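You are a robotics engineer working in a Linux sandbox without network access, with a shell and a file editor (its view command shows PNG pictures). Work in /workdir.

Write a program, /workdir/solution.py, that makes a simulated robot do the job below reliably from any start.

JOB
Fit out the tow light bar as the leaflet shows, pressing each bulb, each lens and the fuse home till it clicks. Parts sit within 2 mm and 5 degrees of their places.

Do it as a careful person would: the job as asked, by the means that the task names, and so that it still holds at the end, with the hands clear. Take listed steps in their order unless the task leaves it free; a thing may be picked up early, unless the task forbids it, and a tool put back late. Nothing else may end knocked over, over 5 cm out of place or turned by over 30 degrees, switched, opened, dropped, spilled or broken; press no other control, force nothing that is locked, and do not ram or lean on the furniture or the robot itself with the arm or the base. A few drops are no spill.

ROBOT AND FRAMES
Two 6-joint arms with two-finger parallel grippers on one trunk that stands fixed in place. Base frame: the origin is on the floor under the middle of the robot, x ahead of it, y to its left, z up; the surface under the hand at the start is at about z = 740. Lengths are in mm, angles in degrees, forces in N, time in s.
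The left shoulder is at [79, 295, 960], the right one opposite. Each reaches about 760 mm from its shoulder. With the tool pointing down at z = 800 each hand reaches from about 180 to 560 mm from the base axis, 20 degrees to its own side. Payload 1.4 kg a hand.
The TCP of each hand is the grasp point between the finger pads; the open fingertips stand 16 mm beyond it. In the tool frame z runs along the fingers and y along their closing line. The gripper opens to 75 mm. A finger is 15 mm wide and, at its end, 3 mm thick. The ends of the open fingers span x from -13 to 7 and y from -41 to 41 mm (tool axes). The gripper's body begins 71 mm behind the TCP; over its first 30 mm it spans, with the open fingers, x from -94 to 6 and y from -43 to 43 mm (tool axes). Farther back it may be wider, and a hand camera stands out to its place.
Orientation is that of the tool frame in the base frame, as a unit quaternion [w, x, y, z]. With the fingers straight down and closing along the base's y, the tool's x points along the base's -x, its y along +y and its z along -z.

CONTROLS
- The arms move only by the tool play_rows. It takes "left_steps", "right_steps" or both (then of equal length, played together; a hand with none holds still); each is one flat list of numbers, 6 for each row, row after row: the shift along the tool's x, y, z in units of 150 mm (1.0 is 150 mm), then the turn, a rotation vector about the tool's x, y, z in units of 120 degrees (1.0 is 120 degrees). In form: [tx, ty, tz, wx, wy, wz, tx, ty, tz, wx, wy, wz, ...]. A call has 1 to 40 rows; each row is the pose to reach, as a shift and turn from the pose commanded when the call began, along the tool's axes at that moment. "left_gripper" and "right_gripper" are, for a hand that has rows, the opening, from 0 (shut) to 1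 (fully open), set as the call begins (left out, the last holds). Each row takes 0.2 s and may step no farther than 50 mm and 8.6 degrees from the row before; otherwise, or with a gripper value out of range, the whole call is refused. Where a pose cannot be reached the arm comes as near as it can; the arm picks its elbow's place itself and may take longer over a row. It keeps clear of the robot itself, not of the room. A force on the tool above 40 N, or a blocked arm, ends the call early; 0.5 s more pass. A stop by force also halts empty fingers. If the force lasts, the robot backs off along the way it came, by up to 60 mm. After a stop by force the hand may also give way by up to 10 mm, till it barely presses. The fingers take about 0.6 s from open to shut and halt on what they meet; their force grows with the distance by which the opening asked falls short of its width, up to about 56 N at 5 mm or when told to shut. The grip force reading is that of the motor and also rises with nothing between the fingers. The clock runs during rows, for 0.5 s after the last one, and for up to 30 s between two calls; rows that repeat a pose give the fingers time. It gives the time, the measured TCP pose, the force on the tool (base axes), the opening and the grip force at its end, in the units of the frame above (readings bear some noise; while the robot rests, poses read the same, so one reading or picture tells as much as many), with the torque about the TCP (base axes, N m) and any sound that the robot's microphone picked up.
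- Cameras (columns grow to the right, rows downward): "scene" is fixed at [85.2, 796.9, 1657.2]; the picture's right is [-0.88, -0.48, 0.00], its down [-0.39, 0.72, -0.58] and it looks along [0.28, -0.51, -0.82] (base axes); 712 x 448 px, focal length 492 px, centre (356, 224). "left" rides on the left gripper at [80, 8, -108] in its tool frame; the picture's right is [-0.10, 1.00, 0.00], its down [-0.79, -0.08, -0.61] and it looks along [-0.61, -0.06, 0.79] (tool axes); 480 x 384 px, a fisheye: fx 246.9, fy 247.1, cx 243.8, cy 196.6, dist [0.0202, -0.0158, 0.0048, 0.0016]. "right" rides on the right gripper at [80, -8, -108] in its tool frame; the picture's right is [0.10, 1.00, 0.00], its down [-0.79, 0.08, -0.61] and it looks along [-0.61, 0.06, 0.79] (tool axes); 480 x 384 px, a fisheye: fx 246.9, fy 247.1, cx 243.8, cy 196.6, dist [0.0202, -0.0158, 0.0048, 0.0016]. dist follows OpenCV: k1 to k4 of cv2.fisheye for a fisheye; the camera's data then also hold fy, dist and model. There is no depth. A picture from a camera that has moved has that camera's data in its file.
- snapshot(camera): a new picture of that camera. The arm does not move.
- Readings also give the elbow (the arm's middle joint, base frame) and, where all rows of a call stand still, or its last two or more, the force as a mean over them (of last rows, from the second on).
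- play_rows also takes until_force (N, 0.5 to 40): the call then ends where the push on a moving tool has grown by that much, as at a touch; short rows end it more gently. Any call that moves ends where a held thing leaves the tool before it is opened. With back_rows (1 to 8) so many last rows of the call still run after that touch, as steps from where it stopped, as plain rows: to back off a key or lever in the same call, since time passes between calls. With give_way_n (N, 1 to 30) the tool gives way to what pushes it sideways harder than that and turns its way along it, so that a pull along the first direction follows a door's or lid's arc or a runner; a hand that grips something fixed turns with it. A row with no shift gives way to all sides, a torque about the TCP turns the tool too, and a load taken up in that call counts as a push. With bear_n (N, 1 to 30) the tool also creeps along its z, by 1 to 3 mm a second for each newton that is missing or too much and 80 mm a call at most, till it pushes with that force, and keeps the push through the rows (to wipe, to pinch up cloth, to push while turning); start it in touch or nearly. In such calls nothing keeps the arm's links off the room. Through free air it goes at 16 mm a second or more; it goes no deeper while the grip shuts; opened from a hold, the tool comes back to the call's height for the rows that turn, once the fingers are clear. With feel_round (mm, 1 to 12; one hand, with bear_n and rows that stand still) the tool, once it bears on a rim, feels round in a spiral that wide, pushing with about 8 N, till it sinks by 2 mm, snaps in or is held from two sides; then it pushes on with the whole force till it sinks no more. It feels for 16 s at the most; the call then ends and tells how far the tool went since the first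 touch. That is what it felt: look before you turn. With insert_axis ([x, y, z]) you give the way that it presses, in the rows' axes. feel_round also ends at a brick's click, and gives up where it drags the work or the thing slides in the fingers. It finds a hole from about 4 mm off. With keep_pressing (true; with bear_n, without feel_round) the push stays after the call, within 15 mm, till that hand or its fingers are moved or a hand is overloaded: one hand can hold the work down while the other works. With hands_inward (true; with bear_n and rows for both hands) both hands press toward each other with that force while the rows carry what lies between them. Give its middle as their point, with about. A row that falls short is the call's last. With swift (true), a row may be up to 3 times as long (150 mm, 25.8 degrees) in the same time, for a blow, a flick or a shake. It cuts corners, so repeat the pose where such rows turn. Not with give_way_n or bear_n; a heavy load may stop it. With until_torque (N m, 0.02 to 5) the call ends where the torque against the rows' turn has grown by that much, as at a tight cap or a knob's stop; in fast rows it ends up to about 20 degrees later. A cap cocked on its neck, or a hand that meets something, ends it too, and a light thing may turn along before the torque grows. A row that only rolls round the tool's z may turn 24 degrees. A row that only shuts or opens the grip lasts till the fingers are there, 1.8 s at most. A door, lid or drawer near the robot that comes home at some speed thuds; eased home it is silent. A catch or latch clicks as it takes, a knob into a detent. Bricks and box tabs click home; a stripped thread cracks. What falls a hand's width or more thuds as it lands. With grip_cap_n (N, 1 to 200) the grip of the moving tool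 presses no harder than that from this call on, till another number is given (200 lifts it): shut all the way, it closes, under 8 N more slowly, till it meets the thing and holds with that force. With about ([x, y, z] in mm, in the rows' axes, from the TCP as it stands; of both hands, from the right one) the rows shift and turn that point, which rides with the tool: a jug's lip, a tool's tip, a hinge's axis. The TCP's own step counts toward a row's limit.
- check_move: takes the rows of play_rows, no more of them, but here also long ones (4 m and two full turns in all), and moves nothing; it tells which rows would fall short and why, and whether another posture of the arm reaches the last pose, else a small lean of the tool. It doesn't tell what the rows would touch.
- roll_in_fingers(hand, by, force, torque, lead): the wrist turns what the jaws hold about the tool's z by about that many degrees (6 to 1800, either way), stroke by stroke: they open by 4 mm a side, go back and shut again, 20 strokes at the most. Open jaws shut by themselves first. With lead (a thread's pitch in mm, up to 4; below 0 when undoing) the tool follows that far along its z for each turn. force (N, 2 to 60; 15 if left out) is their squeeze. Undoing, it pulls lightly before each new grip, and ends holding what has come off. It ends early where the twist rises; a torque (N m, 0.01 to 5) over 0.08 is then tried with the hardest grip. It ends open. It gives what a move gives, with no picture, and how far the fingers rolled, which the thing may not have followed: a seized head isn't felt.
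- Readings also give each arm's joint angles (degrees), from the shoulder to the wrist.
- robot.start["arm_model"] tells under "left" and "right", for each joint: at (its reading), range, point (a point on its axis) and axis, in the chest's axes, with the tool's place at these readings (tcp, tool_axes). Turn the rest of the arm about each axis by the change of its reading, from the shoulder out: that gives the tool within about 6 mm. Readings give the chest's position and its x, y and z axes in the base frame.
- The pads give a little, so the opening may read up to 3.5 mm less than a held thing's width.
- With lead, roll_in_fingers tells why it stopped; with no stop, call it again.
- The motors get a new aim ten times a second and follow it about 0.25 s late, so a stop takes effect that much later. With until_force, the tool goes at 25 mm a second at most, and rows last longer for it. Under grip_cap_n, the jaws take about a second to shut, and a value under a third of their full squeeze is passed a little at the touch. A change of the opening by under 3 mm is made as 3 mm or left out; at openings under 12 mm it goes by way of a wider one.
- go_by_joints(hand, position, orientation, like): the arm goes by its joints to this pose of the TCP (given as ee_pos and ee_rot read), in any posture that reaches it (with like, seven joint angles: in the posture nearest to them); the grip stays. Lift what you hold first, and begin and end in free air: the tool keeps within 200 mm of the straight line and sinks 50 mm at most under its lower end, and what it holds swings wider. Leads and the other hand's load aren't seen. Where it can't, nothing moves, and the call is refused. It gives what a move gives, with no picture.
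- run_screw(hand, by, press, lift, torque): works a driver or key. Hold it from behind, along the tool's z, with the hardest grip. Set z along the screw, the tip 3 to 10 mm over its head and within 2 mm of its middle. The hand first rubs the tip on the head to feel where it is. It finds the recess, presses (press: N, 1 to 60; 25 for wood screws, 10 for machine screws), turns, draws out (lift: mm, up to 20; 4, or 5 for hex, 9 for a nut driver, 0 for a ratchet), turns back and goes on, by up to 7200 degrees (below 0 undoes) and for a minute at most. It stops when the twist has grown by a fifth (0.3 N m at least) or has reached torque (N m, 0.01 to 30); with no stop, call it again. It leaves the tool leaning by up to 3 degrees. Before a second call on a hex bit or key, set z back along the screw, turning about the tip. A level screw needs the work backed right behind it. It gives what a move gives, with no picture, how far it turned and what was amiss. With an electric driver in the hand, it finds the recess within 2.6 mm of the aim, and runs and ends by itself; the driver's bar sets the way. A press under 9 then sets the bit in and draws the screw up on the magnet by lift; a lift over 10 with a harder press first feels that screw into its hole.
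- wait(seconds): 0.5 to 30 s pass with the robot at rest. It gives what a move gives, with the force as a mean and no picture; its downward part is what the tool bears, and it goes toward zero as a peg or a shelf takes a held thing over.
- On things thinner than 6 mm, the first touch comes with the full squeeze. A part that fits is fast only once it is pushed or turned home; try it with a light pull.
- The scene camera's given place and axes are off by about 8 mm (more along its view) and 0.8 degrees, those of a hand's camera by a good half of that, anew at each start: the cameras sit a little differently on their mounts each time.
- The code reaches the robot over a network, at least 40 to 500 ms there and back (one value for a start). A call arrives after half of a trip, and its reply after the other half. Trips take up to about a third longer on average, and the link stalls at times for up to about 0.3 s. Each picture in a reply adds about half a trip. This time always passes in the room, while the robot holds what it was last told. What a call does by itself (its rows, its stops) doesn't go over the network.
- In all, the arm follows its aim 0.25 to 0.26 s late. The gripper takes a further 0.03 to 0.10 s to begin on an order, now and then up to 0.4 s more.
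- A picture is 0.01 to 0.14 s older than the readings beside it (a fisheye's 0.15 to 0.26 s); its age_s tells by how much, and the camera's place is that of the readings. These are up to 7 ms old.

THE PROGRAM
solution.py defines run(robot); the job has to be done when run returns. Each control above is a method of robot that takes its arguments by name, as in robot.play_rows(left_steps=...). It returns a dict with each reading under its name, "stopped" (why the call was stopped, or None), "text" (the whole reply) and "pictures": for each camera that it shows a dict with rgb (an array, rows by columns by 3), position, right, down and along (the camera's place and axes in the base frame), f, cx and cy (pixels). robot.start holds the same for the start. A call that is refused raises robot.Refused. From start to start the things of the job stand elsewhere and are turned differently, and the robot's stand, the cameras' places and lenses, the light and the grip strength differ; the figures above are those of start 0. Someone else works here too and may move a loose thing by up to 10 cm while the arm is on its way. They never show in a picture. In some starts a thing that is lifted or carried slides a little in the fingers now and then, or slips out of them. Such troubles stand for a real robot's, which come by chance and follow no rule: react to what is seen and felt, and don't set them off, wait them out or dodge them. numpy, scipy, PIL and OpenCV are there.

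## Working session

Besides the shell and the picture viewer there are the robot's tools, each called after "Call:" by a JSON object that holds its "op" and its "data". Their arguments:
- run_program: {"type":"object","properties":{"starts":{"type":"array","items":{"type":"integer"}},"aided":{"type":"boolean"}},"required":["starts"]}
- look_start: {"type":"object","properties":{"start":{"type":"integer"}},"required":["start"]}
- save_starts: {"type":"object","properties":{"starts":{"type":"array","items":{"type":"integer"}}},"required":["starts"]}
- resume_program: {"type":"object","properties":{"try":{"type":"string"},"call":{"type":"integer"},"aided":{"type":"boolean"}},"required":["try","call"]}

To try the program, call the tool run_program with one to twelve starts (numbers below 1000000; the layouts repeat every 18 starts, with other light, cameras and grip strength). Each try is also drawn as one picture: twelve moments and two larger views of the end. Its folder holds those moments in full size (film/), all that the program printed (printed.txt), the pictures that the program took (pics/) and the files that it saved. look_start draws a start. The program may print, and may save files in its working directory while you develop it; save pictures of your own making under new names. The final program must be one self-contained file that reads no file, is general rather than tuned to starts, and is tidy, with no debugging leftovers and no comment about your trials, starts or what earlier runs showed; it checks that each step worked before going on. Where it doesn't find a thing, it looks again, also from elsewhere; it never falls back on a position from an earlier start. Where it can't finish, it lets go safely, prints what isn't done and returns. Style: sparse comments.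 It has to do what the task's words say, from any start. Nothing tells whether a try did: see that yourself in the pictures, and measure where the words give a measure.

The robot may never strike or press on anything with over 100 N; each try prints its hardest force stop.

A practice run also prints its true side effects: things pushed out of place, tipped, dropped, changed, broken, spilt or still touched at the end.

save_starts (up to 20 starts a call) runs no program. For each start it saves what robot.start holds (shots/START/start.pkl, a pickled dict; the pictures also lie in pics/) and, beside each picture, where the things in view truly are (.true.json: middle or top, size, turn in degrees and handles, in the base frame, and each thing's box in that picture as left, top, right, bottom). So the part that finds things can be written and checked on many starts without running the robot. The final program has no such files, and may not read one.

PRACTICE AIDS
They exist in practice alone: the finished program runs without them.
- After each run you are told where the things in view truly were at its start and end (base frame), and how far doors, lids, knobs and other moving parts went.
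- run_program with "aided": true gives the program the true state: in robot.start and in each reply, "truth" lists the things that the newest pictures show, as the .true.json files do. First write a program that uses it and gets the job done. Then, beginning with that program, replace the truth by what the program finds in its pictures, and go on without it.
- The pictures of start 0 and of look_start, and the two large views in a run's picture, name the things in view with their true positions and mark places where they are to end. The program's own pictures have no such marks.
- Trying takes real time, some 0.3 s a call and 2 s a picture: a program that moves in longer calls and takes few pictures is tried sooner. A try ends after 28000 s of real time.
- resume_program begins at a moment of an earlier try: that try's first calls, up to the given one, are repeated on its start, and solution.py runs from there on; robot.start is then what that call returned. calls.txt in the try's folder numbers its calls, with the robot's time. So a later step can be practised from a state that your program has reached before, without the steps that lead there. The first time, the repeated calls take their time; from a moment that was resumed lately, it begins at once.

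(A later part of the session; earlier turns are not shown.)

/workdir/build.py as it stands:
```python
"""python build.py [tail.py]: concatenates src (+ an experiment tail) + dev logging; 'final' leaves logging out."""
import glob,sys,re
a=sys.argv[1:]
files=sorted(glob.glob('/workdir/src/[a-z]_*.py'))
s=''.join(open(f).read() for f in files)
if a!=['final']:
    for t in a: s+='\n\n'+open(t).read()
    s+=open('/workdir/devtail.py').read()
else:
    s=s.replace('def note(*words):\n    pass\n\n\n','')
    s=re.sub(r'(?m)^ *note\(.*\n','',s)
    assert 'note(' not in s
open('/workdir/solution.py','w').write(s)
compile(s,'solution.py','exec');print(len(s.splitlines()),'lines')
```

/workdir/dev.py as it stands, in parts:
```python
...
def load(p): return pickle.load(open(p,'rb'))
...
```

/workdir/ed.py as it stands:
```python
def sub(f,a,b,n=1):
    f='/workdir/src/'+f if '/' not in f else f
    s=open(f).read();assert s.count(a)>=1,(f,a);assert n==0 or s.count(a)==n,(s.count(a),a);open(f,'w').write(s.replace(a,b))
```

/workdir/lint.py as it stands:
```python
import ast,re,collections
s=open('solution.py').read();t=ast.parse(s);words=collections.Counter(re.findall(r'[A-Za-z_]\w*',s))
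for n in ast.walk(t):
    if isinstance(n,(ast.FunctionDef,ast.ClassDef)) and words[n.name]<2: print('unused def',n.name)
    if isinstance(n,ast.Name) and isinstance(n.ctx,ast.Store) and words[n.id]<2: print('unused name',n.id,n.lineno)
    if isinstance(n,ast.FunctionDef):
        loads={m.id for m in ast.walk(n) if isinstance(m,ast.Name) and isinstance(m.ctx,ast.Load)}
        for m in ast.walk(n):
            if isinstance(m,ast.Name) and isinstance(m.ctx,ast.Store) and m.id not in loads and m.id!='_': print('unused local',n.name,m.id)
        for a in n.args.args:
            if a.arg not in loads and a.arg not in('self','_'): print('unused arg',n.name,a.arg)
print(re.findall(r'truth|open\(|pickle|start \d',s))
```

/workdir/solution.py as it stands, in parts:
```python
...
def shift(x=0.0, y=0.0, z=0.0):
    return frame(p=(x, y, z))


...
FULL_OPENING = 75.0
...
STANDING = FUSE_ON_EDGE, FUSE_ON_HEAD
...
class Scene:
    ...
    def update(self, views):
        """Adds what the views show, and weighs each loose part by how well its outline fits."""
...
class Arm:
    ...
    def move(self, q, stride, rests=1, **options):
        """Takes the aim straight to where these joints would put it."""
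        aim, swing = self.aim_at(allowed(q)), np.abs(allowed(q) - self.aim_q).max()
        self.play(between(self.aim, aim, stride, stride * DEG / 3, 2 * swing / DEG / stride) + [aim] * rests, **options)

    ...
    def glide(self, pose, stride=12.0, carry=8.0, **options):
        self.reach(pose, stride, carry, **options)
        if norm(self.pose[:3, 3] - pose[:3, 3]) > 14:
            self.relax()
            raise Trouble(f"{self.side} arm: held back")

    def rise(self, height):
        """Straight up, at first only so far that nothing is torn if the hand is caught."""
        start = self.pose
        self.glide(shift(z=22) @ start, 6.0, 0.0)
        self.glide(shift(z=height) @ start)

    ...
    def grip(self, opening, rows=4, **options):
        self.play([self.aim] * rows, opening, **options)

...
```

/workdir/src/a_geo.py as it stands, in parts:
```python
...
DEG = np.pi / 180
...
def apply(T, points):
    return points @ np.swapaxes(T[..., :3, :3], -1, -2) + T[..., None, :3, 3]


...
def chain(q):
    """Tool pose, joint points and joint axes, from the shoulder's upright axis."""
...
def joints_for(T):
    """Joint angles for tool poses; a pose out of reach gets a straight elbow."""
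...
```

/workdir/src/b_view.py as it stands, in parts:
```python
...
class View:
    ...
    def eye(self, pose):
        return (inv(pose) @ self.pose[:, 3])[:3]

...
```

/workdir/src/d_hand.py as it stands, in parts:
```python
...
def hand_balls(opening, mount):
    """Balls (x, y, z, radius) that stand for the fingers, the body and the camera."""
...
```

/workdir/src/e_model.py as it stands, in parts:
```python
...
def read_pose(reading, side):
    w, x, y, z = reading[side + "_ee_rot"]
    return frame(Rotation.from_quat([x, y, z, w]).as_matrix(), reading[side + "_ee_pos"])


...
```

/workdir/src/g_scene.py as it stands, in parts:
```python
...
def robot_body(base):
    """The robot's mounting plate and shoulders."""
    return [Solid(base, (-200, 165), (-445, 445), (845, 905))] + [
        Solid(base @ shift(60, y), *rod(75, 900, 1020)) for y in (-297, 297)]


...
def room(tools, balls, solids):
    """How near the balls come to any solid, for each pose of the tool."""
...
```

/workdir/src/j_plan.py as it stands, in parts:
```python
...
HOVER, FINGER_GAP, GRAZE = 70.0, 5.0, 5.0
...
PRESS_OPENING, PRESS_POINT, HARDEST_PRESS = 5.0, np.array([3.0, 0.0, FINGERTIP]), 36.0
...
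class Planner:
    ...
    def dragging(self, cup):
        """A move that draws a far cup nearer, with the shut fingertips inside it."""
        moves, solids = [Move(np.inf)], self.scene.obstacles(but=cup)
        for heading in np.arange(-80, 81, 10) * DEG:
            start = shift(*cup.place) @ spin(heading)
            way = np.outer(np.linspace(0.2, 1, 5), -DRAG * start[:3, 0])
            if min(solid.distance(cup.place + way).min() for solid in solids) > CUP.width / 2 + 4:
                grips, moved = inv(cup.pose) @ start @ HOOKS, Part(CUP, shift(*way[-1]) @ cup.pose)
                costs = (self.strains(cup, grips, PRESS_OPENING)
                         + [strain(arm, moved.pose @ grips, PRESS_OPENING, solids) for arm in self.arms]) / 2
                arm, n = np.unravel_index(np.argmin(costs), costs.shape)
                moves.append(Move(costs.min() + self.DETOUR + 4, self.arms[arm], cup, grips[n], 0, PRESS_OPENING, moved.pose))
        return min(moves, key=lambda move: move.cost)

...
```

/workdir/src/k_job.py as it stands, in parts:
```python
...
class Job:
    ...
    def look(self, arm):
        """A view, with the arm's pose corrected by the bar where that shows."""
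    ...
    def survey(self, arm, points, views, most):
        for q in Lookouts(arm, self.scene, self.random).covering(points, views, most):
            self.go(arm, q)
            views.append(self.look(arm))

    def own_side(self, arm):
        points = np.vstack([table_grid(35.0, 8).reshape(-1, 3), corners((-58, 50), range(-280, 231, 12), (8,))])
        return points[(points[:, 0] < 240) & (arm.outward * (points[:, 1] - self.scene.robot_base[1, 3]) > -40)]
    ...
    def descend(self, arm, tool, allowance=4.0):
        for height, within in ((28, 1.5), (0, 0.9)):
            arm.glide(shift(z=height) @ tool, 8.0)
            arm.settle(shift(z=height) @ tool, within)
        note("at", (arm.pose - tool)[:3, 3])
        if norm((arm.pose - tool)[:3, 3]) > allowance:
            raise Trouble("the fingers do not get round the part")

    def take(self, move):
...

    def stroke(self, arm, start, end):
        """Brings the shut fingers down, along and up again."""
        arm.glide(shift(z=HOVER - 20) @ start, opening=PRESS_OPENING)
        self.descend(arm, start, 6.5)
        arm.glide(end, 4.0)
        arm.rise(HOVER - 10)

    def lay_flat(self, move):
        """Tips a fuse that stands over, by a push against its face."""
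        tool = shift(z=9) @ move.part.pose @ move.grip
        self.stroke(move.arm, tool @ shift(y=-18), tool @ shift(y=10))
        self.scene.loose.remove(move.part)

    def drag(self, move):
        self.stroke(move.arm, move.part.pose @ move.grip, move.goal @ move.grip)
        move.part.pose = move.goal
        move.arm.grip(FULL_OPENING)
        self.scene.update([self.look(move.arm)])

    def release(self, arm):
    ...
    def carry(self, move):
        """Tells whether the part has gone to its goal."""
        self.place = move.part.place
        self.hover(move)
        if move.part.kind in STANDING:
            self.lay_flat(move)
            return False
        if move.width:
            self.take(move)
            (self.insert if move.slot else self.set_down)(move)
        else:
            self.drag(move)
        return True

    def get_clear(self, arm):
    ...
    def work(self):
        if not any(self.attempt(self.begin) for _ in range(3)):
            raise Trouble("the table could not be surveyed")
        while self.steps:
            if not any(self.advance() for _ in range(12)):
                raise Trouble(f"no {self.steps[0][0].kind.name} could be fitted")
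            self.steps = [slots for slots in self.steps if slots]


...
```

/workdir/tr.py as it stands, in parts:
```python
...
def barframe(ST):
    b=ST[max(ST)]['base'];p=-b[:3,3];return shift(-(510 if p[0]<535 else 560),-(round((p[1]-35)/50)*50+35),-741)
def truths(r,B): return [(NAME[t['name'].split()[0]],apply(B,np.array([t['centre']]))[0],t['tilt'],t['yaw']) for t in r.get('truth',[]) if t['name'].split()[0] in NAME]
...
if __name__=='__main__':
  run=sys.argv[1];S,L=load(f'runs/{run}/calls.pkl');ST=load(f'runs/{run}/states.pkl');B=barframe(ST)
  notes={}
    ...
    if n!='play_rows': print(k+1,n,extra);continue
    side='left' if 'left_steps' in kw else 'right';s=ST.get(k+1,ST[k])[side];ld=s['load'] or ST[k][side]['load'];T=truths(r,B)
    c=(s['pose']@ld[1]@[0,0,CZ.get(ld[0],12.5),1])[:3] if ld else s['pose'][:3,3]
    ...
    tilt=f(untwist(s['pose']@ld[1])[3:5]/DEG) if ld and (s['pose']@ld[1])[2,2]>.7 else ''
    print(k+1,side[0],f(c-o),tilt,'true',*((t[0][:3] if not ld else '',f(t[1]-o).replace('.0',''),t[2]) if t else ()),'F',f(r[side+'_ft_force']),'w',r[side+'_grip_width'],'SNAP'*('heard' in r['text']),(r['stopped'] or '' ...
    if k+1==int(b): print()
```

```bash
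cd /workdir && cat > an66.py <<'E'
from tr import *
run=sys.argv[1];S,L=load(f'runs/{run}/calls.pkl');ST=load(f'runs/{run}/states.pkl');B=barframe(ST)
for k in map(int,sys.argv[2:]):
    n,kw,r=L[k-1];side='left' if 'left_steps' in kw else 'right';s=ST[k][side]
    print(k,side,'q',s['q']/DEG,'aim q',joints_for(inv(s['base'])@s['aim'])/DEG,'\n tool',s['pose'][:3,3],'z',s['pose'][:3,2],'x',s['pose'][:3,0]);print(' ',r['text'][:400].replace('\n',' '))
    balls=hand_balls(r[side+'_grip_width'],s['mount']);P=apply(s['pose'],balls[:,:3])
    print(' lowest',(P[:,2]-balls[:,3]).min(),balls[np.argmin(P[:,2]-balls[:,3])])
    read=read_pose(r,side);print(' to robot',room(read[None],balls,robot_body(np.eye(4))),'links',apply(s['base'],chain(s['q'])[1]).round())
    seen={}
    for i in range(k):
        for t in truths(L[i][2],B): seen[(t[0],tuple((t[1]/30).round()))]=t
    for t in seen.values():
        d=(norm(P-t[1],axis=1)-balls[:,3]).min()
        if d<60: print('  near',t,round(d))
    print('  loose',[(n,p[:3,3].round()) for n,p in ST[k]['loose'] if norm(p[:3,3]-s['pose'][:3,3])<250])
E
python an66.py 036_start429 294; grep "held back" runs/036_start427/log.txt runs/035_start409/log.txt
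```

```text
294 left q [-53.6  46.5 -94.1 -74.6  23.6  35.6] aim q [-53.6  42.4 -94.9 -66.8  23.1  34.7] 
 tool [-237.7  242.7   60.5] z [ 0.   0.7 -0.8] x [0.1 0.8 0.7]
  t: 618.6 left_ee_pos: [267.1, 170.9, 801.4] left_ee_rot: [-0.237, 0.701, 0.63, 0.237] left_ft_force: [-2.0, 1.8, 18.2] left_torque: [-1.98, 0.04, -0.3] left_grip_width: 52.5 left_grasp_force: 4.3 left_joint angles: [53.6, 43.6, 0.0, 107.7, 60.9, 113.7, -35.5] left_elbow: [180.0, 137.0, 1150.9] right_ee_pos: [189.3, -578.4, 975.7] right_ee_rot: [0.085, 0.533, 0.841, -0.042] right_ft_force: [-0.1, -
 lowest 39.17064148753464 [-94.   50.2 -55.    0. ]
 to robot [27.5] links [[  60.  300.  960.]
 [  72.  284.  960.]
 [ 180.  137. 1151.]
 [ 281.    0.  965.]
 [ 257.   32.  903.]
 [ 257.   32.  903.]]
  near ('cup', array([-276.,  138.,    8.]), 0, -160.0) 34
  near ('cup', array([-276.,  138.,   38.]), 0, -160.0) 5
  near ('cup', array([-275.,  139.,   78.]), 0, -160.0) -5
  near ('white lens', array([-228.,  128.,   22.]), 101, -75.0) 21
  near ('cup', array([-235.,  246.,   88.]), 90, -5.0) 30
  near ('cup', array([-236.,  243.,   21.]), 90, -5.0) 36
  loose [('amber lens', array([-169.,  385.,   16.])), ('bulb', array([-80., 119.,  12.])), ('bulb', array([-116.,  238.,   12.])), ('cup', array([-236.,  238.,   22.])), ('fuse', array([-176.,   52.,    4.]))]
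runs/036_start427/log.txt:101 TROUBLE left arm: held back
runs/036_start427/log.txt:379 TROUBLE right arm: held back
runs/036_start427/log.txt:444 TROUBLE right arm: held back
runs/036_start427/log.txt:486 TROUBLE right arm: held back
runs/035_start409/log.txt:706 TROUBLE left arm: held back
runs/035_start409/log.txt:744 TROUBLE left arm: held back
runs/035_start409/log.txt:780 TROUBLE left arm: held back
runs/035_start409/log.txt:817 TROUBLE left arm: held back
runs/035_start409/log.txt:855 TROUBLE left arm: held back
runs/035_start409/log.txt:912 TROUBLE left arm: held back
```

```bash
cd /workdir && awk '$1>=139 && $1<=256' runs/036_start429/log.txt | grep -v " bar \| step\|held" | cut -c1-120; python - <<'E'
from dev import *
ST=load('runs/036_start429/states.pkl');last=None
for k in sorted(ST):
    if k>256: break
    x=[(n,p[:3,3].round().tolist()) for n,p in ST[k]['loose'] if p[1,3]<-300 and p[0,3]>80]
    if x!=last: print(k,x)
    last=x
E
ls runs/036_start429/pics | sed -n 1,5p
```

```text
139 seated [-0.2 -0.3 -0.2] -5.47 0.68 1.09
139 MOVE cup [-275.9 138.2 15.0] right 0.16 cup 2 16.00
144 hover 3.86 61.90
144 take [0.4 0.1 -0.5] 3.86 61.90
150 at [-0.4 0.1 0.1]
151 width 41.60
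157 TROUBLE SABOTAGE cup 2 [-50.6 -42.7 107.3]
159 TROUBLE lost the cup
169 MOVE cup [-214.7 -239.0 14.6] right 0.21 cup 2 16.00
171 hover 3.86 61.90
171 take [-0.7 -0.8 -1.8] 3.86 61.90
174 at [-0.2 0.1 0.3]
175 width 42.30
189 end [0.6 -0.1 42.5] -0.30
194 seated [-1.1 -0.4 -0.5] -5.65 0.71 2.25
194 MOVE cup [62.9 -178.2 13.8] right 0.73 cup 3 20.00
196 hover 3.27 42.93
196 take [0.2 -0.1 -0.5] 3.27 42.93
202 at [-0.3 0.3 -0.3]
203 width 42.00
217 end [-0.5 -0.3 41.3] 0.30
222 seated [-0.9 -0.1 -0.4] -8.06 0.71 1.96
222 MOVE cup [189.1 -395.0 13.4] right 9.04 cup 5 48.00
224 hover 1.50 0.00
230 take [0.0 0.0 0.0] 0.44 0.00
235 at [0.4 0.7 -0.7]
236 width 38.10
243 TROUBLE SABOTAGE cup 5 [-50.5 42.3 115.0]
245 TROUBLE lost the cup
255 MOVE cup [-94.0 267.5 21.7] left 11.91 [25.0 320.0 21.9] 12.00
0 []
67 [('white lens', [149.0, -388.0, 16.0]), ('cup', [189.0, -395.0, 13.0])]
169 [('white lens', [149.0, -387.0, 16.0]), ('cup', [189.0, -395.0, 13.0])]
196 [('white lens', [149.0, -388.0, 15.0]), ('cup', [189.0, -395.0, 13.0])]
228 [('white lens', [149.0, -387.0, 17.0]), ('cup', [189.0, -395.0, 13.0])]
236 [('white lens', [149.0, -387.0, 17.0])]
000_left.json
000_left.png
000_right.json
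000_right.png
000_scene.json
```

```bash
cd /workdir && cat > an67.py <<'E'
import glob,re
rows=[]
for f in sorted(glob.glob('runs/02[1-9]_*/log.txt')+glob.glob('runs/03*_*/log.txt')):
    L=open(f).read().split('\n');mv=None
    for i,l in enumerate(L):
        w=l.split()
        if len(w)>1 and w[1]=='MOVE': mv=l
        if len(w)>1 and w[1]=='take' and mv:
            try: b,c=float(w[-2]),float(w[-1])
            except: continue
            nxt=[x for x in L[i+1:i+4] if ' width ' in x or 'TROUBLE' in x]
            rows.append((c,b,f.split('/')[1],mv[:62],[x.split(' ',1)[1][:40] for x in nxt]))
print(len(rows))
for r in sorted(rows):
    if r[0]<17 or r[1]<1.3: print(*r)
E
python an67.py | cut -c1-190
```

```text
1320
0.0 0.35 021_start18 317 MOVE bulb [-312.5 -455.8 12.1] right 0.43 bulb 2 45.00 ['width 23.80']
0.0 0.39 035_start411 451 MOVE cup [186.6 -385.6 14.1] right 11.49 cup 5 48.00 ['width 39.40']
0.0 0.44 036_start429 222 MOVE cup [189.1 -395.0 13.4] right 9.04 cup 5 48.00 ['width 38.10']
0.0 0.53 036_start414 808 MOVE cup [-128.6 -146.6 14.0] right 45.97 [-235.0 -380.0 1 ['TROUBLE right arm: held back']
0.0 0.6 036_start423 459 MOVE cup [-282.6 -36.9 21.9] left 2.29 [-135.0 280.0 16.3] ['width 43.20']
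0.0 1.04 024_start27 305 MOVE fuse [68.9 -247.2 4.3] right 39.96 [-195.0 -180.0 4.4 ['width 33.20']
0.0 1.5 021_start22 493 MOVE bulb [0.0 -170.0 72.8] left 5.83 bulb 5 57.00 ['width 0.50', 'TROUBLE the bulb is not between the fing']
0.0 1.5 021_start22 542 MOVE bulb [0.0 -170.0 72.8] right 12.43 bulb 5 49.00 ['width 0.00', 'TROUBLE the bulb is not between the fing']
0.0 1.5 021_start22 589 MOVE bulb [0.0 -170.0 72.8] right 18.91 bulb 5 49.00 ['width 0.00', 'TROUBLE the bulb is not between the fing']
0.0 1.5 021_start22 634 MOVE bulb [0.0 -170.0 72.8] left 23.86 bulb 5 61.00 ['width 0.00', 'TROUBLE the bulb is not between the fing']
0.0 1.5 021_start22 684 MOVE bulb [0.0 -170.0 72.8] left 32.50 bulb 5 57.00 ['width 0.00', 'TROUBLE the bulb is not between the fing']
0.0 1.5 021_start22 733 MOVE bulb [0.0 -170.0 72.8] right 35.13 bulb 5 45.00 ['width 0.00', 'TROUBLE the bulb is not between the fing']
0.0 1.5 021_start22 780 MOVE bulb [0.0 -170.0 72.8] right 41.96 bulb 5 33.00 ['width 0.00', 'TROUBLE the bulb is not between the fing']
0.0 1.5 021_start22 823 MOVE bulb [0.0 -170.0 72.8] right 51.33 bulb 5 37.00 ['width 0.00', 'TROUBLE the bulb is not between the fing']
0.0 1.5 021_start22 870 MOVE bulb [0.0 -170.0 72.8] right 53.92 bulb 5 53.00 ['width 0.00', 'TROUBLE the bulb is not between the fing']
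0.0 1.5 021_start22 918 MOVE bulb [0.0 -170.0 72.8] right 61.13 bulb 5 41.00 ['width 0.00', 'TROUBLE the bulb is not between the fing']
0.0 1.5 021_start23 1029 MOVE fuse [0.0 -244.8 64.3] right 64.55 fuse 59.00 ['width 0.00', 'TROUBLE the fuse is not between the fing']
0.0 1.5 021_start23 1074 MOVE fuse [0.0 -244.8 64.3] right 81.74 [-235.0 -120.0 4. ['width 0.00', 'TROUBLE the fuse is not between the fing']
0.0 1.5 021_start23 1120 MOVE fuse [0.0 -244.8 64.3] right 83.95 fuse 35.00 ['width 0.00', 'TROUBLE the fuse is not between the fing']
0.0 1.5 021_start23 1167 MOVE fuse [0.0 -244.8 64.3] right 96.95 [-235.0 -120.0 4. ['width 0.00', 'TROUBLE the fuse is not between the fing']
0.0 1.5 021_start23 1216 MOVE fuse [0.0 -244.8 64.3] right 117.45 [-235.0 -120.0 4 ['width 0.00', 'TROUBLE the fuse is not between the fing']
0.0 1.5 021_start23 1263 MOVE fuse [0.0 -244.8 64.3] right 125.40 [-235.0 -120.0 4 ['width 0.00', 'TROUBLE the fuse is not between the fing']
0.0 1.5 021_start23 1307 MOVE fuse [0.0 -244.8 64.3] right 138.75 [-235.0 -120.0 4 ['width 0.00', 'TROUBLE the fuse is not between the fing']
0.0 1.5 021_start23 898 MOVE fuse [0.0 -244.8 64.3] right 15.97 fuse 11.00 ['width 0.00', 'TROUBLE the fuse is not between the fing']
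0.0 1.5 021_start23 940 MOVE fuse [0.0 -244.8 64.3] right 27.20 fuse 47.00 ['width 0.00', 'TROUBLE the fuse is not between the fing']
0.0 1.5 021_start23 984 MOVE fuse [0.0 -244.8 64.3] right 48.44 fuse 15.00 ['width 0.00', 'TROUBLE the fuse is not between the fing']
0.0 1.5 021_start24 1005 MOVE white lens [0.0 0.0 56.0] right 128.45 [-235.0 160.0 ['width 41.00', 'TROUBLE the white lens is not between th']
0.0 1.5 021_start24 1053 MOVE white lens [0.0 0.0 56.0] right 136.13 [-235.0 280.0 ['width 41.00', 'TROUBLE the white lens is not between th']
0.0 1.5 021_start24 558 MOVE white lens [0.0 0.0 56.0] left 15.67 white lens 3 36. ['width 41.80', 'TROUBLE the white lens is not between th']
0.0 1.5 021_start24 604 MOVE white lens [0.0 0.0 56.0] left 26.64 white lens 3 40. ['width 42.10', 'TROUBLE the white lens is not between th']
0.0 1.5 021_start24 651 MOVE white lens [0.0 0.0 56.0] left 38.84 white lens 3 36. ['width 41.80', 'TROUBLE the white lens is not between th']
0.0 1.5 021_start24 706 MOVE white lens [0.0 0.0 56.0] left 52.21 white lens 3 40. ['width 41.40', 'TROUBLE the white lens is not between th']
0.0 1.5 021_start24 756 MOVE white lens [0.0 0.0 56.0] left 65.47 white lens 3 32. ['width 42.20', 'TROUBLE the white lens is not between th']
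0.0 1.5 021_start24 805 MOVE white lens [0.0 0.0 56.0] right 78.47 white lens 3 48 ['width 42.10', 'TROUBLE the white lens is not between th']
0.0 1.5 021_start24 856 MOVE white lens [0.0 0.0 56.0] right 93.26 white lens 3 48 ['width 41.60', 'TROUBLE the white lens is not between th']
0.0 1.5 021_start24 902 MOVE white lens [0.0 0.0 56.0] right 107.00 white lens 3 4 ['width 42.20', 'TROUBLE the white lens is not between th']
0.0 1.5 021_start24 958 MOVE white lens [0.0 0.0 56.0] right 114.38 white lens 3 3 ['width 41.00', 'TROUBLE the white lens is not between th']
0.0 1.5 021_start26 411 MOVE bulb [0.0 0.0 72.8] left 4.92 bulb 5 45.00 ['width 0.00', 'TROUBLE the bulb is not between the fing']
0.0 1.5 021_start26 459 MOVE bulb [0.0 0.0 72.8] left 11.87 bulb 5 25.00 ['width 0.00', 'TROUBLE the bulb is not between the fing']
0.0 1.5 021_start26 501 MOVE bulb [0.0 0.0 72.8] right 17.25 bulb 2 53.00 ['width 0.00', 'TROUBLE the bulb is not between the fing']
0.0 1.5 021_start26 556 MOVE bulb [0.0 0.0 72.8] right 24.91 bulb 2 53.00 ['width 0.00', 'TROUBLE the bulb is not between the fing']
0.0 1.5 021_start26 608 MOVE bulb [0.0 0.0 72.8] left 31.67 bulb 5 41.00 ['width 0.00', 'TROUBLE the bulb is not between the fing']
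0.0 1.5 021_start26 657 MOVE bulb [0.0 0.0 72.8] right 35.75 bulb 4 65.00 ['TROUBLE the fingers do not get round the']
0.0 1.5 021_start26 713 MOVE bulb [0.0 0.0 72.8] left 42.50 bulb 5 25.00 ['width 0.00', 'TROUBLE the bulb is not between the fing']
0.0 1.5 021_start26 759 MOVE bulb [0.0 0.0 72.8] left 49.85 bulb 5 37.00 ['width 0.00', 'TROUBLE the bulb is not between the fing']
0.0 1.5 021_start26 802 MOVE bulb [0.0 0.0 72.8] left 55.00 bulb 5 65.00 ['width 0.00', 'TROUBLE the bulb is not between the fing']
0.0 1.5 021_start26 847 MOVE bulb [0.0 0.0 72.8] left 61.45 bulb 5 45.00 ['width 0.00', 'TROUBLE the bulb is not between the fing']
0.0 1.5 021_start27 1025 MOVE bulb [0.0 -85.0 72.8] left 34.96 bulb 3 49.00 ['width 0.00', 'TROUBLE the bulb is not between the fing']
0.0 1.5 021_start27 1072 MOVE bulb [0.0 -85.0 72.8] left 41.37 bulb 3 41.00 ['width 0.00', 'TROUBLE the bulb is not between the fing']
0.0 1.5 021_start27 1120 MOVE bulb [0.0 -85.0 72.8] right 49.14 bulb 3 57.00 ['width 0.00', 'TROUBLE the bulb is not between the fing']
0.0 1.5 021_start27 1165 MOVE bulb [0.0 -85.0 72.8] left 53.63 bulb 3 41.00 ['width 0.00', 'TROUBLE the bulb is not between the fing']
0.0 1.5 021_start27 769 MOVE bulb [0.0 -85.0 72.8] left 4.96 bulb 3 49.00 ['width 0.00', 'TROUBLE the bulb is not between the fing']
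0.0 1.5 021_start27 819 MOVE bulb [0.0 -85.0 72.8] right 11.40 bulb 3 45.00 ['width 0.00', 'TROUBLE the bulb is not between the fing']
0.0 1.5 021_start27 875 MOVE bulb [0.0 -85.0 72.8] left 17.19 bulb 3 45.00 ['width 0.00', 'TROUBLE the bulb is not between the fing']
0.0 1.5 021_start27 924 MOVE bulb [0.0 -85.0 72.8] left 24.01 bulb 3 37.00 ['width 0.00', 'TROUBLE the bulb is not between the fing']
0.0 1.5 021_start27 972 MOVE bulb [0.0 -85.0 72.8] left 29.51 bulb 3 49.00 ['width 0.00', 'TROUBLE the bulb is not between the fing']
0.0 1.5 021_start29 1231 MOVE fuse [0.0 -244.8 64.3] right 15.88 fuse 35.00 ['width 28.70', 'TROUBLE right arm: held back']
0.0 1.5 021_start30 1013 MOVE fuse [0.0 -244.8 64.3] right 70.65 fuse 39.00 ['width 0.00', 'TROUBLE the fuse is not between the fing']
0.0 1.5 021_start30 1057 MOVE fuse [0.0 -244.8 64.3] right 79.55 fuse 35.00 ['width 0.00', 'TROUBLE the fuse is not between the fing']
0.0 1.5 021_start30 1100 MOVE fuse [0.0 -244.8 64.3] right 95.13 fuse 67.00 ['width 0.00', 'TROUBLE the fuse is not between the fing']
0.0 1.5 021_start30 1146 MOVE fuse [0.0 -244.8 64.3] right 118.83 fuse 19.00 ['width 0.00', 'TROUBLE the fuse is not between the fing']
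0.0 1.5 021_start30 1190 MOVE fuse [0.0 -244.8 64.3] right 120.50 fuse 55.00 ['width 0.00', 'TROUBLE the fuse is not between the fing']
0.0 1.5 021_start30 1233 MOVE fuse [0.0 -244.8 64.3] right 135.38 [-215.0 -240.0 4 ['width 0.70', 'TROUBLE the fuse is not between the fing']
0.0 1.5 021_start30 1280 MOVE fuse [0.0 -244.8 64.3] left 141.06 [-235.0 160.0 4.4 ['width 0.00', 'TROUBLE the fuse is not between the fing']
0.0 1.5 021_start30 844 MOVE fuse [0.0 -244.8 64.3] right 19.50 fuse 35.00 ['width 0.00', 'TROUBLE the fuse is not between the fing']
0.0 1.5 021_start30 887 MOVE fuse [0.0 -244.8 64.3] right 37.82 fuse 39.00 ['width 0.00', 'TROUBLE the fuse is not between the fing']
0.0 1.5 021_start30 928 MOVE fuse [0.0 -244.8 64.3] right 46.28 fuse 15.00 ['width 0.00', 'TROUBLE the fuse is not between the fing']
0.0 1.5 021_start30 970 MOVE fuse [0.0 -244.8 64.3] right 62.87 fuse 39.00 ['width 0.00', 'TROUBLE the fuse is not between the fing']
0.0 1.5 023_start31 366 MOVE bulb [0.0 0.0 72.8] right 5.16 bulb 1 37.00 ['width 23.90']
0.0 1.5 032_start108 122 MOVE cup [-4.1 155.7 65.6] left 21.31 cup 5 32.00 ['width 11.80', 'TROUBLE the cup is not between the finge']
0.0 1.5 032_start108 152 MOVE cup [10.7 165.6 63.4] left 33.36 cup 5 60.00 ['width 41.10']
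0.0 1.5 035_start403 402 MOVE cup [-106.5 -40.1 13.9] left 52.81 cup 3 24.00 ['width 40.30']
0.0 1.5 035_start404 491 MOVE cup [7.2 82.4 62.6] left 19.11 cup 4 60.00 ['width 41.60']
0.0 1.5 035_start405 791 MOVE red lens [0.0 -85.0 56.0] left 15.61 red lens 2 32.00 ['width 52.10']
0.0 1.5 035_start409 272 MOVE cup [7.8 84.9 61.5] left 17.70 cup 4 60.00 ['width 42.20']
0.0 1.5 035_start412 670 MOVE red lens [0.0 85.0 56.0] right 12.99 red lens 4 8.00 ['width 51.50']
0.0 1.5 036_start427 243 MOVE cup [2.7 91.3 61.7] left 9.31 cup 3 36.00 ['width 0.00', 'TROUBLE the cup is not between the finge']
13.51 3.8 033_start211 73 MOVE bulb [55.6 113.0 12.4] right 59.36 [-195.0 260.0 12.5] ['TROUBLE the fingers do not get round the']
13.79 1.9 036_start424 410 MOVE cup [-63.1 -60.0 22.0] right 18.30 [-75.0 -420.0 21.9 ['width 41.40']
17.39 0.76 036_start422 318 MOVE cup [-92.4 -48.7 14.7] left 31.53 cup 4 24.00 ['width 41.50']
23.77 1.21 036_start422 370 MOVE cup [71.5 -309.9 21.4] right 13.59 [-255.0 -420.0 21. ['width 41.50']
25.49 1.17 036_start427 709 MOVE cup [-83.7 -120.1 14.0] right 2.22 cup 2 20.00 ['width 42.10']
27.25 1.18 035_start404 391 MOVE cup [-68.0 -71.6 13.6] left 15.41 cup 4 36.00 ['width 43.20']
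33.62 1.29 028_start10 285 MOVE fuse [-235.0 -200.0 14.4] right 2.39 [125.0 -160.0 25 ['width 8.20']
34.29 1.12 035_start409 579 MOVE bulb [-235.0 120.0 12.5] left 0.60 bulb 2 49.00 ['width 23.80']
35.43 1.2 028_start12 216 MOVE fuse [-255.0 -320.0 14.4] right 0.88 [-215.0 60.0 25. ['width 8.30']
36.98 1.1 033_start205 910 MOVE fuse [-235.0 -60.0 4.4] right 2.98 fuse 67.00 ['width 28.40']
37.42 0.94 036_start427 422 MOVE cup [-315.0 -320.0 21.9] right 1.10 [-235.0 260.0 16. ['width 41.30']
47.46 0.92 028_start12 280 MOVE fuse [-219.1 54.2 11.2] left 10.09 [-135.0 260.0 10.7 ['width 8.30']
```

```bash
cd /workdir && python an66.py 036_start427 378 443 2>&1 | cut -c1-330; python an66.py 035_start409 705 743 | cut -c1-330
```

```text
378 right q [ 67.1  36.4 -73.8   5.3  -3.7   8.1] aim q [ 67.2  35.1 -73.7   4.2  -3.8   8.3] 
 tool [-235.2  260.5   29.4] z [ 0.4  0.7 -0.6] x [-0.3 -0.5 -0.8]
  t: 700.9 left_ee_pos: [187.5, 569.8, 969.9] left_ee_rot: [0.072, -0.535, 0.841, 0.048] left_ft_force: [-0.5, 0.1, -0.3] left_torque: [0.0, 0.04, -0.02] left_grip_width: 75.1 left_grasp_force: 0.0 left_joint angles: [-64.6, 6.2, 0.0, 99.4, 64.5, 90.2, 0.2] left_elbow: [80.9, 344.0, 1222.2] right_ee_pos: [303.0, 263.2, 798.8] ri
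 lowest 16.873426359186453 [  6.  -23.3  12.5  -0. ]
 to robot [20.7] links [[  60. -300.  960.]
 [  68. -282.  960.]
 [ 150.  -86. 1116.]
 [ 228.   99.  963.]
 [ 253.  156.  924.]
 [ 253.  156.  924.]]
  near ('cup', array([-291.,  242.,    7.]), 0, 13.0) 40
  near ('cup', array([-330.,  168.,    8.]), 0, 16.0) 45
  near ('cup', array([-331.,  168.,   37.]), 0, 16.0) 38
  near ('cup', array([-330.,  166.,   79.]), 0, 16.0) 32
  near ('cup', array([-216.,  165.,   91.]), 163, 39.0) 23
  near ('cup', array([-236.,  259.,   78.]), 177, 45.0) 23
  near ('cup', array([-232.,  268.,   26.]), 180, 15.0) 20
  near ('cup', array([-232.,  265.,    8.]), 180, 44.0) 22
  loose [('bulb', array([-192.,  158.,   12.])), ('bulb', array([  6., 307.,  11.])), ('bulb', array([-233.,   98.,   12.])), ('amber lens', array([-111.,  310.,   16.])), ('cup', array([-239.,   56.,   22.]))]
443 right q [ 67.   35.3 -68.6  -2.1  -3.1   8.2] aim q [ 67.1  33.9 -68.6  -3.4  -3.4   8.5] 
 tool [-235.5  263.4   30.7] z [ 0.4  0.7 -0.7] x [-0.3 -0.6 -0.8]
  t: 816.3 left_ee_pos: [188.0, 569.4, 970.6] left_ee_rot: [0.073, -0.534, 0.841, 0.047] left_ft_force: [0.6, 0.4, -0.1] left_torque: [-0.01, 0.01, 0.01] left_grip_width: 75.1 left_grasp_force: 0.0 left_joint angles: [-64.6, 6.1, 0.0, 99.4, 64.5, 90.2, 0.3] left_elbow: [81.1, 343.0, 1223.3] right_ee_pos: [303.1, 267.0, 799.5] ri
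 lowest 17.91737866693697 [  6.  -23.3  12.5  -0. ]
 to robot [28.4] links [[  60. -300.  960.]
 [  68. -282.  960.]
 [ 152.  -83. 1113.]
 [ 234.  111.  974.]
 [ 258.  166.  931.]
 [ 258.  166.  931.]]
  near ('cup', array([-291.,  242.,    7.]), 0, 13.0) 43
  near ('cup', array([-330.,  168.,    8.]), 0, 16.0) 48
  near ('cup', array([-331.,  168.,   37.]), 0, 16.0) 37
  near ('cup', array([-330.,  166.,   79.]), 0, 16.0) 33
  near ('cup', array([-216.,  165.,   91.]), 163, 39.0) 26
  near ('cup', array([-235.,  260.,   79.]), 3, 135.0) 21
  near ('cup', array([-231.,  270.,   25.]), 1, 135.0) 20
  near ('cup', array([-231.,  268.,    8.]), 180, 44.0) 21
  near ('cup', array([-233.,  266.,   48.]), 179, 15.0) 20
  near ('cup', array([-233.,  267.,  109.]), 179, 15.0) 19
  loose [('bulb', array([-193.,  159.,   12.])), ('amber lens', array([-111.,  310.,   16.])), ('bulb', array([-231.,   97.,   12.])), ('bulb', array([  6., 307.,  11.]))]
705 left q [-39.1  32.4 -44.1 -27.2  -4.4   7.1] aim q [-39.2  31.  -44.5 -29.4  -4.5   6.7] 
 tool [  3.8 -88.  108.6] z [ 0.5 -0.5 -0.7] x [-0.5  0.5 -0.7]
  t: 1321.8 left_ee_pos: [559.3, -115.1, 864.7] left_ee_rot: [0.404, 0.369, 0.823, -0.152] left_ft_force: [0.2, 0.4, 2.4] left_torque: [0.0, 0.0, 0.01] left_grip_width: 23.8 left_grasp_force: 34.0 left_joint angles: [39.1, 57.7, 0.0, 57.8, 13.5, 85.6, -7.1] left_elbow: [248.9, 147.1, 1100.9] right_ee_pos: [186.9, -570.7, 968.5] 
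 lowest 95.62735562950549 [  6.  -14.6  12.5  -0. ]
 to robot [60.] links [[  60.  300.  960.]
 [  76.  287.  960.]
 [ 249.  147. 1101.]
 [ 440.   -9. 1050.]
 [ 485.  -45. 1003.]
 [ 485.  -45. 1003.]]
  near ('cup', array([  1., -85., 118.]), 0, 180.0) 12
  near ('cup', array([  0., -85.,  82.]), 0, 180.0) 20
  near ('cup', array([  0., -85.,  47.]), 0, 178.0) 51
  near ('cup', array([  0.,   1., 120.]), 1, -31.0) 39
  near ('bulb', array([ -3.,   2., 137.]), 1, -159.0) 30
  near ('bulb', array([-29., -94., 127.]), 13, -172.0) 8
  near ('bulb', array([  1., -81., 137.]), 1, 108.0) 11
  near ('bulb', array([  -2., -168.,  139.]), 2, 7.0) 59
  near ('bulb', array([ -22., -151.,  138.]), 2, 166.0) 45
  near ('bulb', array([-67., -55.,  90.]), 159, 95.0) 57
  near ('bulb', array([ -6., -80., 106.]), 80, -133.0) 12
  near ('bulb', array([  7., -90., 100.]), 2, 108.0) 11
  near ('bulb', array([ -4., -78.,  65.]), 89, -150.0) 37
  loose [('white lens', array([ 116., -204.,   16.])), ('red lens', array([-118., -259.,   14.])), ('cup', array([  97., -170.,   14.]))]
743 left q [-39.1  32.3 -43.5 -27.9  -4.3   6.7] aim q [-39.2  30.9 -43.8 -29.7  -4.4   6.3] 
 tool [  3.6 -88.9 110.6] z [ 0.5 -0.5 -0.7] x [-0.5  0.5 -0.7]
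  t: 1385.9 left_ee_pos: [559.1, -115.8, 867.0] left_ee_rot: [0.403, 0.366, 0.825, -0.153] left_ft_force: [-2.5, 1.3, 3.2] left_torque: [0.0, 0.0, -0.03] left_grip_width: 23.8 left_grasp_force: 33.2 left_joint angles: [39.2, 57.7, 0.0, 57.2, 14.2, 85.8, -6.6] left_elbow: [247.9, 145.8, 1101.1] right_ee_pos: [186.9, -570.7, 968.5
 lowest 97.68672562042894 [  6.  -14.6  12.5  -0. ]
 to robot [60.] links [[  60.  300.  960.]
 [  76.  287.  960.]
 [ 249.  146. 1101.]
 [ 441.  -10. 1052.]
 [ 485.  -46. 1006.]
 [ 485.  -46. 1006.]]
  near ('cup', array([  1., -85., 118.]), 0, 180.0) 12
  near ('cup', array([  0., -85.,  82.]), 0, 180.0) 22
  near ('cup', array([  0., -85.,  47.]), 0, 178.0) 53
  near ('cup', array([  0.,   1., 120.]), 1, -31.0) 40
  near ('bulb', array([ -3.,   2., 137.]), 1, -159.0) 32
  near ('bulb', array([-29., -94., 127.]), 13, -172.0) 7
  near ('bulb', array([  2., -81., 136.]), 2, 108.0) 9
  near ('bulb', array([  -2., -168.,  139.]), 2, 7.0) 58
  near ('bulb', array([ -22., -151.,  138.]), 2, 166.0) 45
  near ('bulb', array([-67., -55.,  90.]), 159, 95.0) 59
  near ('bulb', array([ -6., -80., 106.]), 80, -133.0) 13
  near ('bulb', array([  7., -92., 102.]), 1, 108.0) 12
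  near ('bulb', array([ -1., -80.,  68.]), 99, -170.0) 34
  loose [('red lens', array([-118., -259.,   14.])), ('white lens', array([ 116., -204.,   16.]))]
```

```bash
cd /workdir && python tr.py 036_start427 370 384 | cut -c1-160; python - <<'E'
from dev import *
S,L=load('runs/036_start427/calls.pkl')
for k in range(374,381):
    n,kw,r=L[k-1]
    if n=='play_rows': print(k,{a:b for a,b in kw.items() if 'steps' not in a},len(kw.get('right_steps',[]))//6,np.round(np.array(kw['right_steps'][-6:])*[150,150,150,120,120,120],1),r['right_ee_pos'],r['right_ft_force'],r['right_grip_width'],r['right_grasp_force'])
E
```

```text
370 r [-237.6 -240.3 22.1]  true F [-1.0 0.1 0.5] w 41.3   width 41.30
371 r [-238.1 -240.3 41.1]  true F [-0.1 -1.1 -0.6] w 41.3   
372 r [-235.9 -240.6 52.8]  true F [-0.1 0.2 0.3] w 41.3   
373 r [-239.0 -240.0 91.9]  true F [-0.6 0.8 0.0] w 41.3   
374 r [-218.0 165.4 90.0] [-7.0 16.1] true F [-1.2 -2.7 -0.3] w 41.3   
375 r [-235.9 257.6 80.1] [-1.4 2.2] true F [-0.8 -0.2 0.9] w 41.3   
376 snapshot bar 35 0.58 [0.6 -2.0 -0.7]
377 r [-233.8 262.9 26.0] [-0.5 1.1] true  [-234 265 27] 179 F [0.7 -0.4 -0.1] w 41.3   
378 r [-232.1 265.9 23.9] [0.2 0.2] true  [-232 268 26] 180 F [0.1 -0.2 1.2] w 41.3   
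379 r [-233.1 267.2 25.3] [0.4 -0.3] true  [-232 269 26] 180 F [-0.7 0.6 0.7] w 41.3   TROUBLE right arm: held back
380 l [-363.4 574.3 223.5]  true cup [-232 269 26] 180 F [-0.1 -0.6 0.1] w 75.1   
381 r [-232.4 267.1 25.2] [0.4 -0.4] true  [-232 269 26] 180 F [0.0 -0.1 -0.2] w 41.3   
382 r [-233.6 264.0 47.2] [-0.1 0.4] true  [-233 266 48] 179 F [-0.6 0.4 0.6] w 41.3   
383 r [-233.2 264.2 79.6] [0.0 0.2] true  [-233 266 80] 179 F [-0.4 0.6 -0.7] w 41.3   
384 r [-233.6 264.9 108.5] [-0.1 0.3] true  [-233 267 108] 179 F [0.9 2.3 -0.3] w 41.3   

374 {} 20 [ 319.4  197.8  214.8   -7.1  -40.  -119.9] [322.2, 166.2, 859.2] [-1.2, -2.7, -0.3] 41.3 28.9
375 {} 6 [-36.1  72.5  46.6  -4.6 -14.3  -4.7] [299.8, 254.9, 854.5] [-0.8, -0.2, 0.9] 41.3 29.2
377 {} 6 [46.  -3.6 34.3 -0.  -0.5  0.2] [301.5, 260.5, 800.6] [0.7, -0.4, -0.1] 41.3 29.5
378 {} 5 [14.4 -1.5  6.1  0.2  0.9 -0. ] [303.0, 263.2, 798.8] [0.1, -0.2, 1.2] 41.3 29.0
379 {} 3 [-17.3   1.5  -3.6  -0.4  -2.3  -0. ] [301.9, 264.3, 800.3] [-0.7, 0.6, 0.7] 41.3 29.4Traceback (most recent call last):
  File "<stdin>", line 5, in <module>
KeyError: 'right_steps'
```

```bash
cd /workdir && python - <<'E'
from ed import sub
sub('k_job.py','''    def stroke(self, arm, start, end):
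        """Brings the shut fingers down, along and up again."""
        arm.glide(shift(z=HOVER - 20) @ start, opening=PRESS_OPENING)
        self.descend(arm, start, 6.5)
        arm.glide(end, 4.0)
        arm.rise(HOVER - 10)

    def lay_flat(self, move):
        """Tips a fuse that stands over, by a push against its face."""
        tool = shift(z=9) @ move.part.pose @ move.grip
        self.stroke(move.arm, tool @ shift(y=-18), tool @ shift(y=10))
        self.scene.loose.remove(move.part)

    def drag(self, move):
        self.stroke(move.arm, move.part.pose @ move.grip, move.goal @ move.grip)
        move.part.pose = move.goal
        move.arm.grip(FULL_OPENING)
        self.scene.update([self.look(move.arm)])
''','''    def nudge(self, move):
        """Draws a far cup nearer, or tips a standing fuse over, by a stroke of the shut fingers."""
        start, end = move.part.pose @ move.grip, move.goal @ move.grip
        if move.part.kind in STANDING:
            start, end = (shift(z=9) @ start @ shift(y=aside) for aside in (-18, 10))
        for tool in shift(z=HOVER - 20) @ start, start, end, shift(z=HOVER - 10) @ end:
            move.arm.glide(tool, 6.0, opening=PRESS_OPENING)
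        self.scene.loose.remove(move.part)
''')
sub('k_job.py','''        if move.part.kind in STANDING:
            self.lay_flat(move)
            return False
        if move.width:
            self.take(move)
            (self.insert if move.slot else self.set_down)(move)
        else:
            self.drag(move)
        return True
''','''        if move.part.kind in STANDING or not move.width:
            self.nudge(move)
            return False
        self.take(move)
        (self.insert if move.slot else self.set_down)(move)
        return True
''')
sub('k_job.py','''            self.look(arm)
        if part not in scene.loose or norm''','''            self.look(arm)
            if part in scene.loose and not part.clarity and part.belief < 0.8:
                scene.loose.remove(part)
        if part not in scene.loose or norm''')
sub('k_job.py','for _ in range(12)):','for _ in range(18)):')
sub('j_plan.py','costs.min() + self.DETOUR + 4, self.arms[arm], cup','costs.min() + 6 * self.DETOUR, self.arms[arm], cup')
sub('j_plan.py','''"""A move that draws a far cup nearer, with the shut fingertips inside it."""''','''"""A last resort, as it may tip the cup: draws it nearer with the shut fingertips inside it."""''')
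E
python build.py final && python lint.py && cp solution.py bak/final_c.py && rm -rf bak/src12 && cp -r src bak/src12 && diff bak/final_b.py solution.py
```

```text
1897 lines
unused def run
[]
90c90
< JOINT_HIGH = np.array([140, 170, -8, 71, 84, 115]) * DEG
---
> JOINT_HIGH = np.array([140, 170, -12, 71, 84, 115]) * DEG
601a602
>     sheen: float = 3.0      # how far above the origin its colour shows
681c682
<            [Pinch(0, 43, shorts=(0, 7)), Pinch(3, 43, shorts=(0, 6, 11), tilts=(52, 55))],
---
>            [Pinch(0, 43, shorts=(0, 7)), Pinch(3, 43, shorts=(0, 6), tilts=(52, 55))],
684,686c685,688
< CUP_ON_EDGE = fallen(CUP, 90, 21.9, Pinch(-5.5, 43, (-10, 0, 10), 17), tint=PALE, blob=(4, 20),
<                      pieces=[(lathe((21.9, 3), (21.9, -14)), -COOL, WHOLE)])
< CUP_OVERTURNED = fallen(CUP_ON_EDGE, 180, 3.0, Pinch(-5.5, 43, shorts=(0, 7)), tint=None,
---
> CUP_WALL = lathe((21.7, 3), (21.7, -14))    # on its edge, all but the top of it mirrors the wood
> CUP_ON_EDGE = fallen(CUP, 90, 21.9, Pinch(-5.5, 43, (-10, 0, 10), 17), tint=PALE, blob=(4, 20), sheen=18,
>                      pieces=[(CUP_WALL[CUP_WALL[:, 0] < -14], -COOL, WHOLE)])
> CUP_OVERTURNED = fallen(CUP_ON_EDGE, 180, 3.0, Pinch(-5.5, 43, shorts=(0, 7)), tint=None, sheen=3,
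694c696
<             foot=30.5, rest=12.5, pad=(-1, 0, 5), squeeze=25, lean=45 * DEG, lying=79 * DEG, skew=0.035,
---
>             foot=30.5, rest=12.5, pad=(-1, 0, 5), squeeze=35, lean=45 * DEG, lying=79 * DEG, skew=0.035,
831c833
<             x, y, _ = view.on_level(view.pixels(grid[tuple(spot)]), kind.rest + 3)
---
>             x, y, _ = view.on_level(view.pixels(grid[tuple(spot)]), kind.rest + kind.sheen)
1083c1085,1086
<         if self.adrift:
---
>         lag = untwist(inv(self.aim) @ read_pose(self.reading, self.side))
>         if self.adrift or norm(lag[:3]) > 8 or norm(lag[3:]) > 3 * DEG:
1088,1091c1091,1096
<             fine = self.aim_at(np.linspace(q, goal, 200))
<             steps = untwist(inv(fine[:-1]) @ fine[1:])
<             lengths = np.maximum(norm(steps[:, :3], axis=1) / 35, norm(steps[:, 3:], axis=1) / (7 * DEG))
<             rows = np.r_[0, np.cumsum(lengths.clip(np.abs(goal - q).max() / 199 / (8 * DEG)))]
---
>             way = np.linspace(q, goal, 200)
>             fine = self.aim_at(way)
>             steps, swings = untwist(inv(fine[:-1]) @ fine[1:]), np.abs(way[1] - q)
>             lengths = np.max([norm(steps[:, :3], axis=1) / 35, norm(steps[:, 3:], axis=1) / (7 * DEG),
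>                               6 * swings[2] / np.maximum(-way[1:, 2], 6 * DEG)], axis=0)
>             rows = np.r_[0, np.cumsum(lengths.clip(swings.max() / (8 * DEG)))]
1177a1183,1185
> DRAG = 50.0
> HOOKS = np.array([frame(tool_axes(0.0, tilt * DEG), (-6, 0, -2)) @ spin(roll * DEG) @ shift(*-PRESS_POINT)
>                   for tilt in (44, 48, 52, 56) for roll in (-44, -22, 0, 22, 44)])
1246c1254
<             cost = 2 * (pinch is not kind.pinches[0]) + (skew / 0.5) ** 2 + (short / 5) ** 2 + 10 * max(short - 8, 0)
---
>             cost = 2 * (pinch is not kind.pinches[0]) + (skew / 0.5) ** 2 + (short / 5) ** 2
1341a1350,1366
>     def is_far(self, part):
>         return all(norm((part.pose - arm.model.placed())[:2, 3]) > 665 for arm in self.arms)
> 
>     def dragging(self, cup):
>         """A last resort, as it may tip the cup: draws it nearer with the shut fingertips inside it."""
>         moves, solids = [Move(np.inf)], self.scene.obstacles(but=cup)
>         for heading in np.arange(-80, 81, 10) * DEG:
>             start = shift(*cup.place) @ spin(heading)
>             way = np.outer(np.linspace(0.2, 1, 5), -DRAG * start[:3, 0])
>             if min(solid.distance(cup.place + way).min() for solid in solids) > CUP.width / 2 + 4:
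>                 grips, moved = inv(cup.pose) @ start @ HOOKS, Part(CUP, shift(*way[-1]) @ cup.pose)
>                 costs = (self.strains(cup, grips, PRESS_OPENING)
>                          + [strain(arm, moved.pose @ grips, PRESS_OPENING, solids) for arm in self.arms]) / 2
>                 arm, n = np.unravel_index(np.argmin(costs), costs.shape)
>                 moves.append(Move(costs.min() + 6 * self.DETOUR, self.arms[arm], cup, grips[n], 0, PRESS_OPENING, moved.pose))
>         return min(moves, key=lambda move: move.cost)
> 
1397a1423
>             moves += [self.dragging(part) for part in parts if kind is CUP and self.is_far(part)]
1405a1432
> PIVOT_SLACK = 1.0, 0.3, 0.05, 0.1, 0.15, 0.1
1537,1538c1564,1565
<     def check_load(self, arm, view=None):
<         """Makes sure that the part is still held, and sees how."""
---
>     def check_load(self, arm, view=None, touched=False):
>         """Makes sure that the part is still held, and sees how; a touch may have pivoted it between the pads."""
1547,1548c1574,1581
<             pose = SIGHT @ match(view, pose, load.kind.details(view, pose), load.kind.slack, self.random)[1]
<             load.pose = pose
---
>             score, pose = match(view, pose, load.kind.details(view, pose), load.kind.slack, self.random)
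>             load.pose = SIGHT @ pose
>             for angle in (-30, 30) if touched and load.kind.sideways else ():
>                 guess = frame(rot([0, angle * DEG, 0]) @ pose[:3, :3], pose[:3, 3])
>                 rival, guess = match(view, guess, load.kind.details(view, guess), [PIVOT_SLACK], self.random)
>                 if rival > score + 8:
>                     load.pose = SIGHT @ guess
>                     raise Trouble(f"the {load.kind.name} has turned in the fingers")
1565a1599,1600
>             if part in scene.loose and not part.clarity and part.belief < 0.8:
>                 scene.loose.remove(part)
1594,1598c1629,1635
<     def lay_flat(self, move):
<         """Tips a fuse that stands over, with the shut fingers against its face."""
<         tool = shift(z=9) @ move.part.pose @ move.grip
<         for rise, aside in (HOVER - 20, -18), (0, -18), (0, 10), (HOVER - 10, 10):
<             move.arm.glide(shift(z=rise) @ tool @ shift(y=aside), 6.0, opening=PRESS_OPENING)
---
>     def nudge(self, move):
>         """Draws a far cup nearer, or tips a standing fuse over, by a stroke of the shut fingers."""
>         start, end = move.part.pose @ move.grip, move.goal @ move.grip
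>         if move.part.kind in STANDING:
>             start, end = (shift(z=9) @ start @ shift(y=aside) for aside in (-18, 10))
>         for tool in shift(z=HOVER - 20) @ start, start, end, shift(z=HOVER - 10) @ end:
>             move.arm.glide(tool, 6.0, opening=PRESS_OPENING)
1646c1683
<         return np.array(trail), trail[-1][2] <= depth + 1.5
---
>         return np.array(trail), trail[-1][2] <= depth + 1.5 and norm((trail[-1] - slot.place)[:2]) < 8
1666,1667c1703,1704
<             if slot.holds(arm.foot) and (slot.kind is CUP or not deep):
<                 self.check_load(arm, arm.look())
---
>             if slot.holds(arm.foot) and (slot.kind in (CUP, BULB) or not deep):
>                 self.check_load(arm, arm.look(), touched=True)
1674c1711
<             self.check_load(arm, arm.look())
---
>             self.check_load(arm, arm.look(), touched=True)
1774,1775c1811,1812
<         if move.part.kind in STANDING:
<             self.lay_flat(move)
---
>         if move.part.kind in STANDING or not move.width:
>             self.nudge(move)
1843c1880
<             if not any(self.advance() for _ in range(12)):
---
>             if not any(self.advance() for _ in range(18)):
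```

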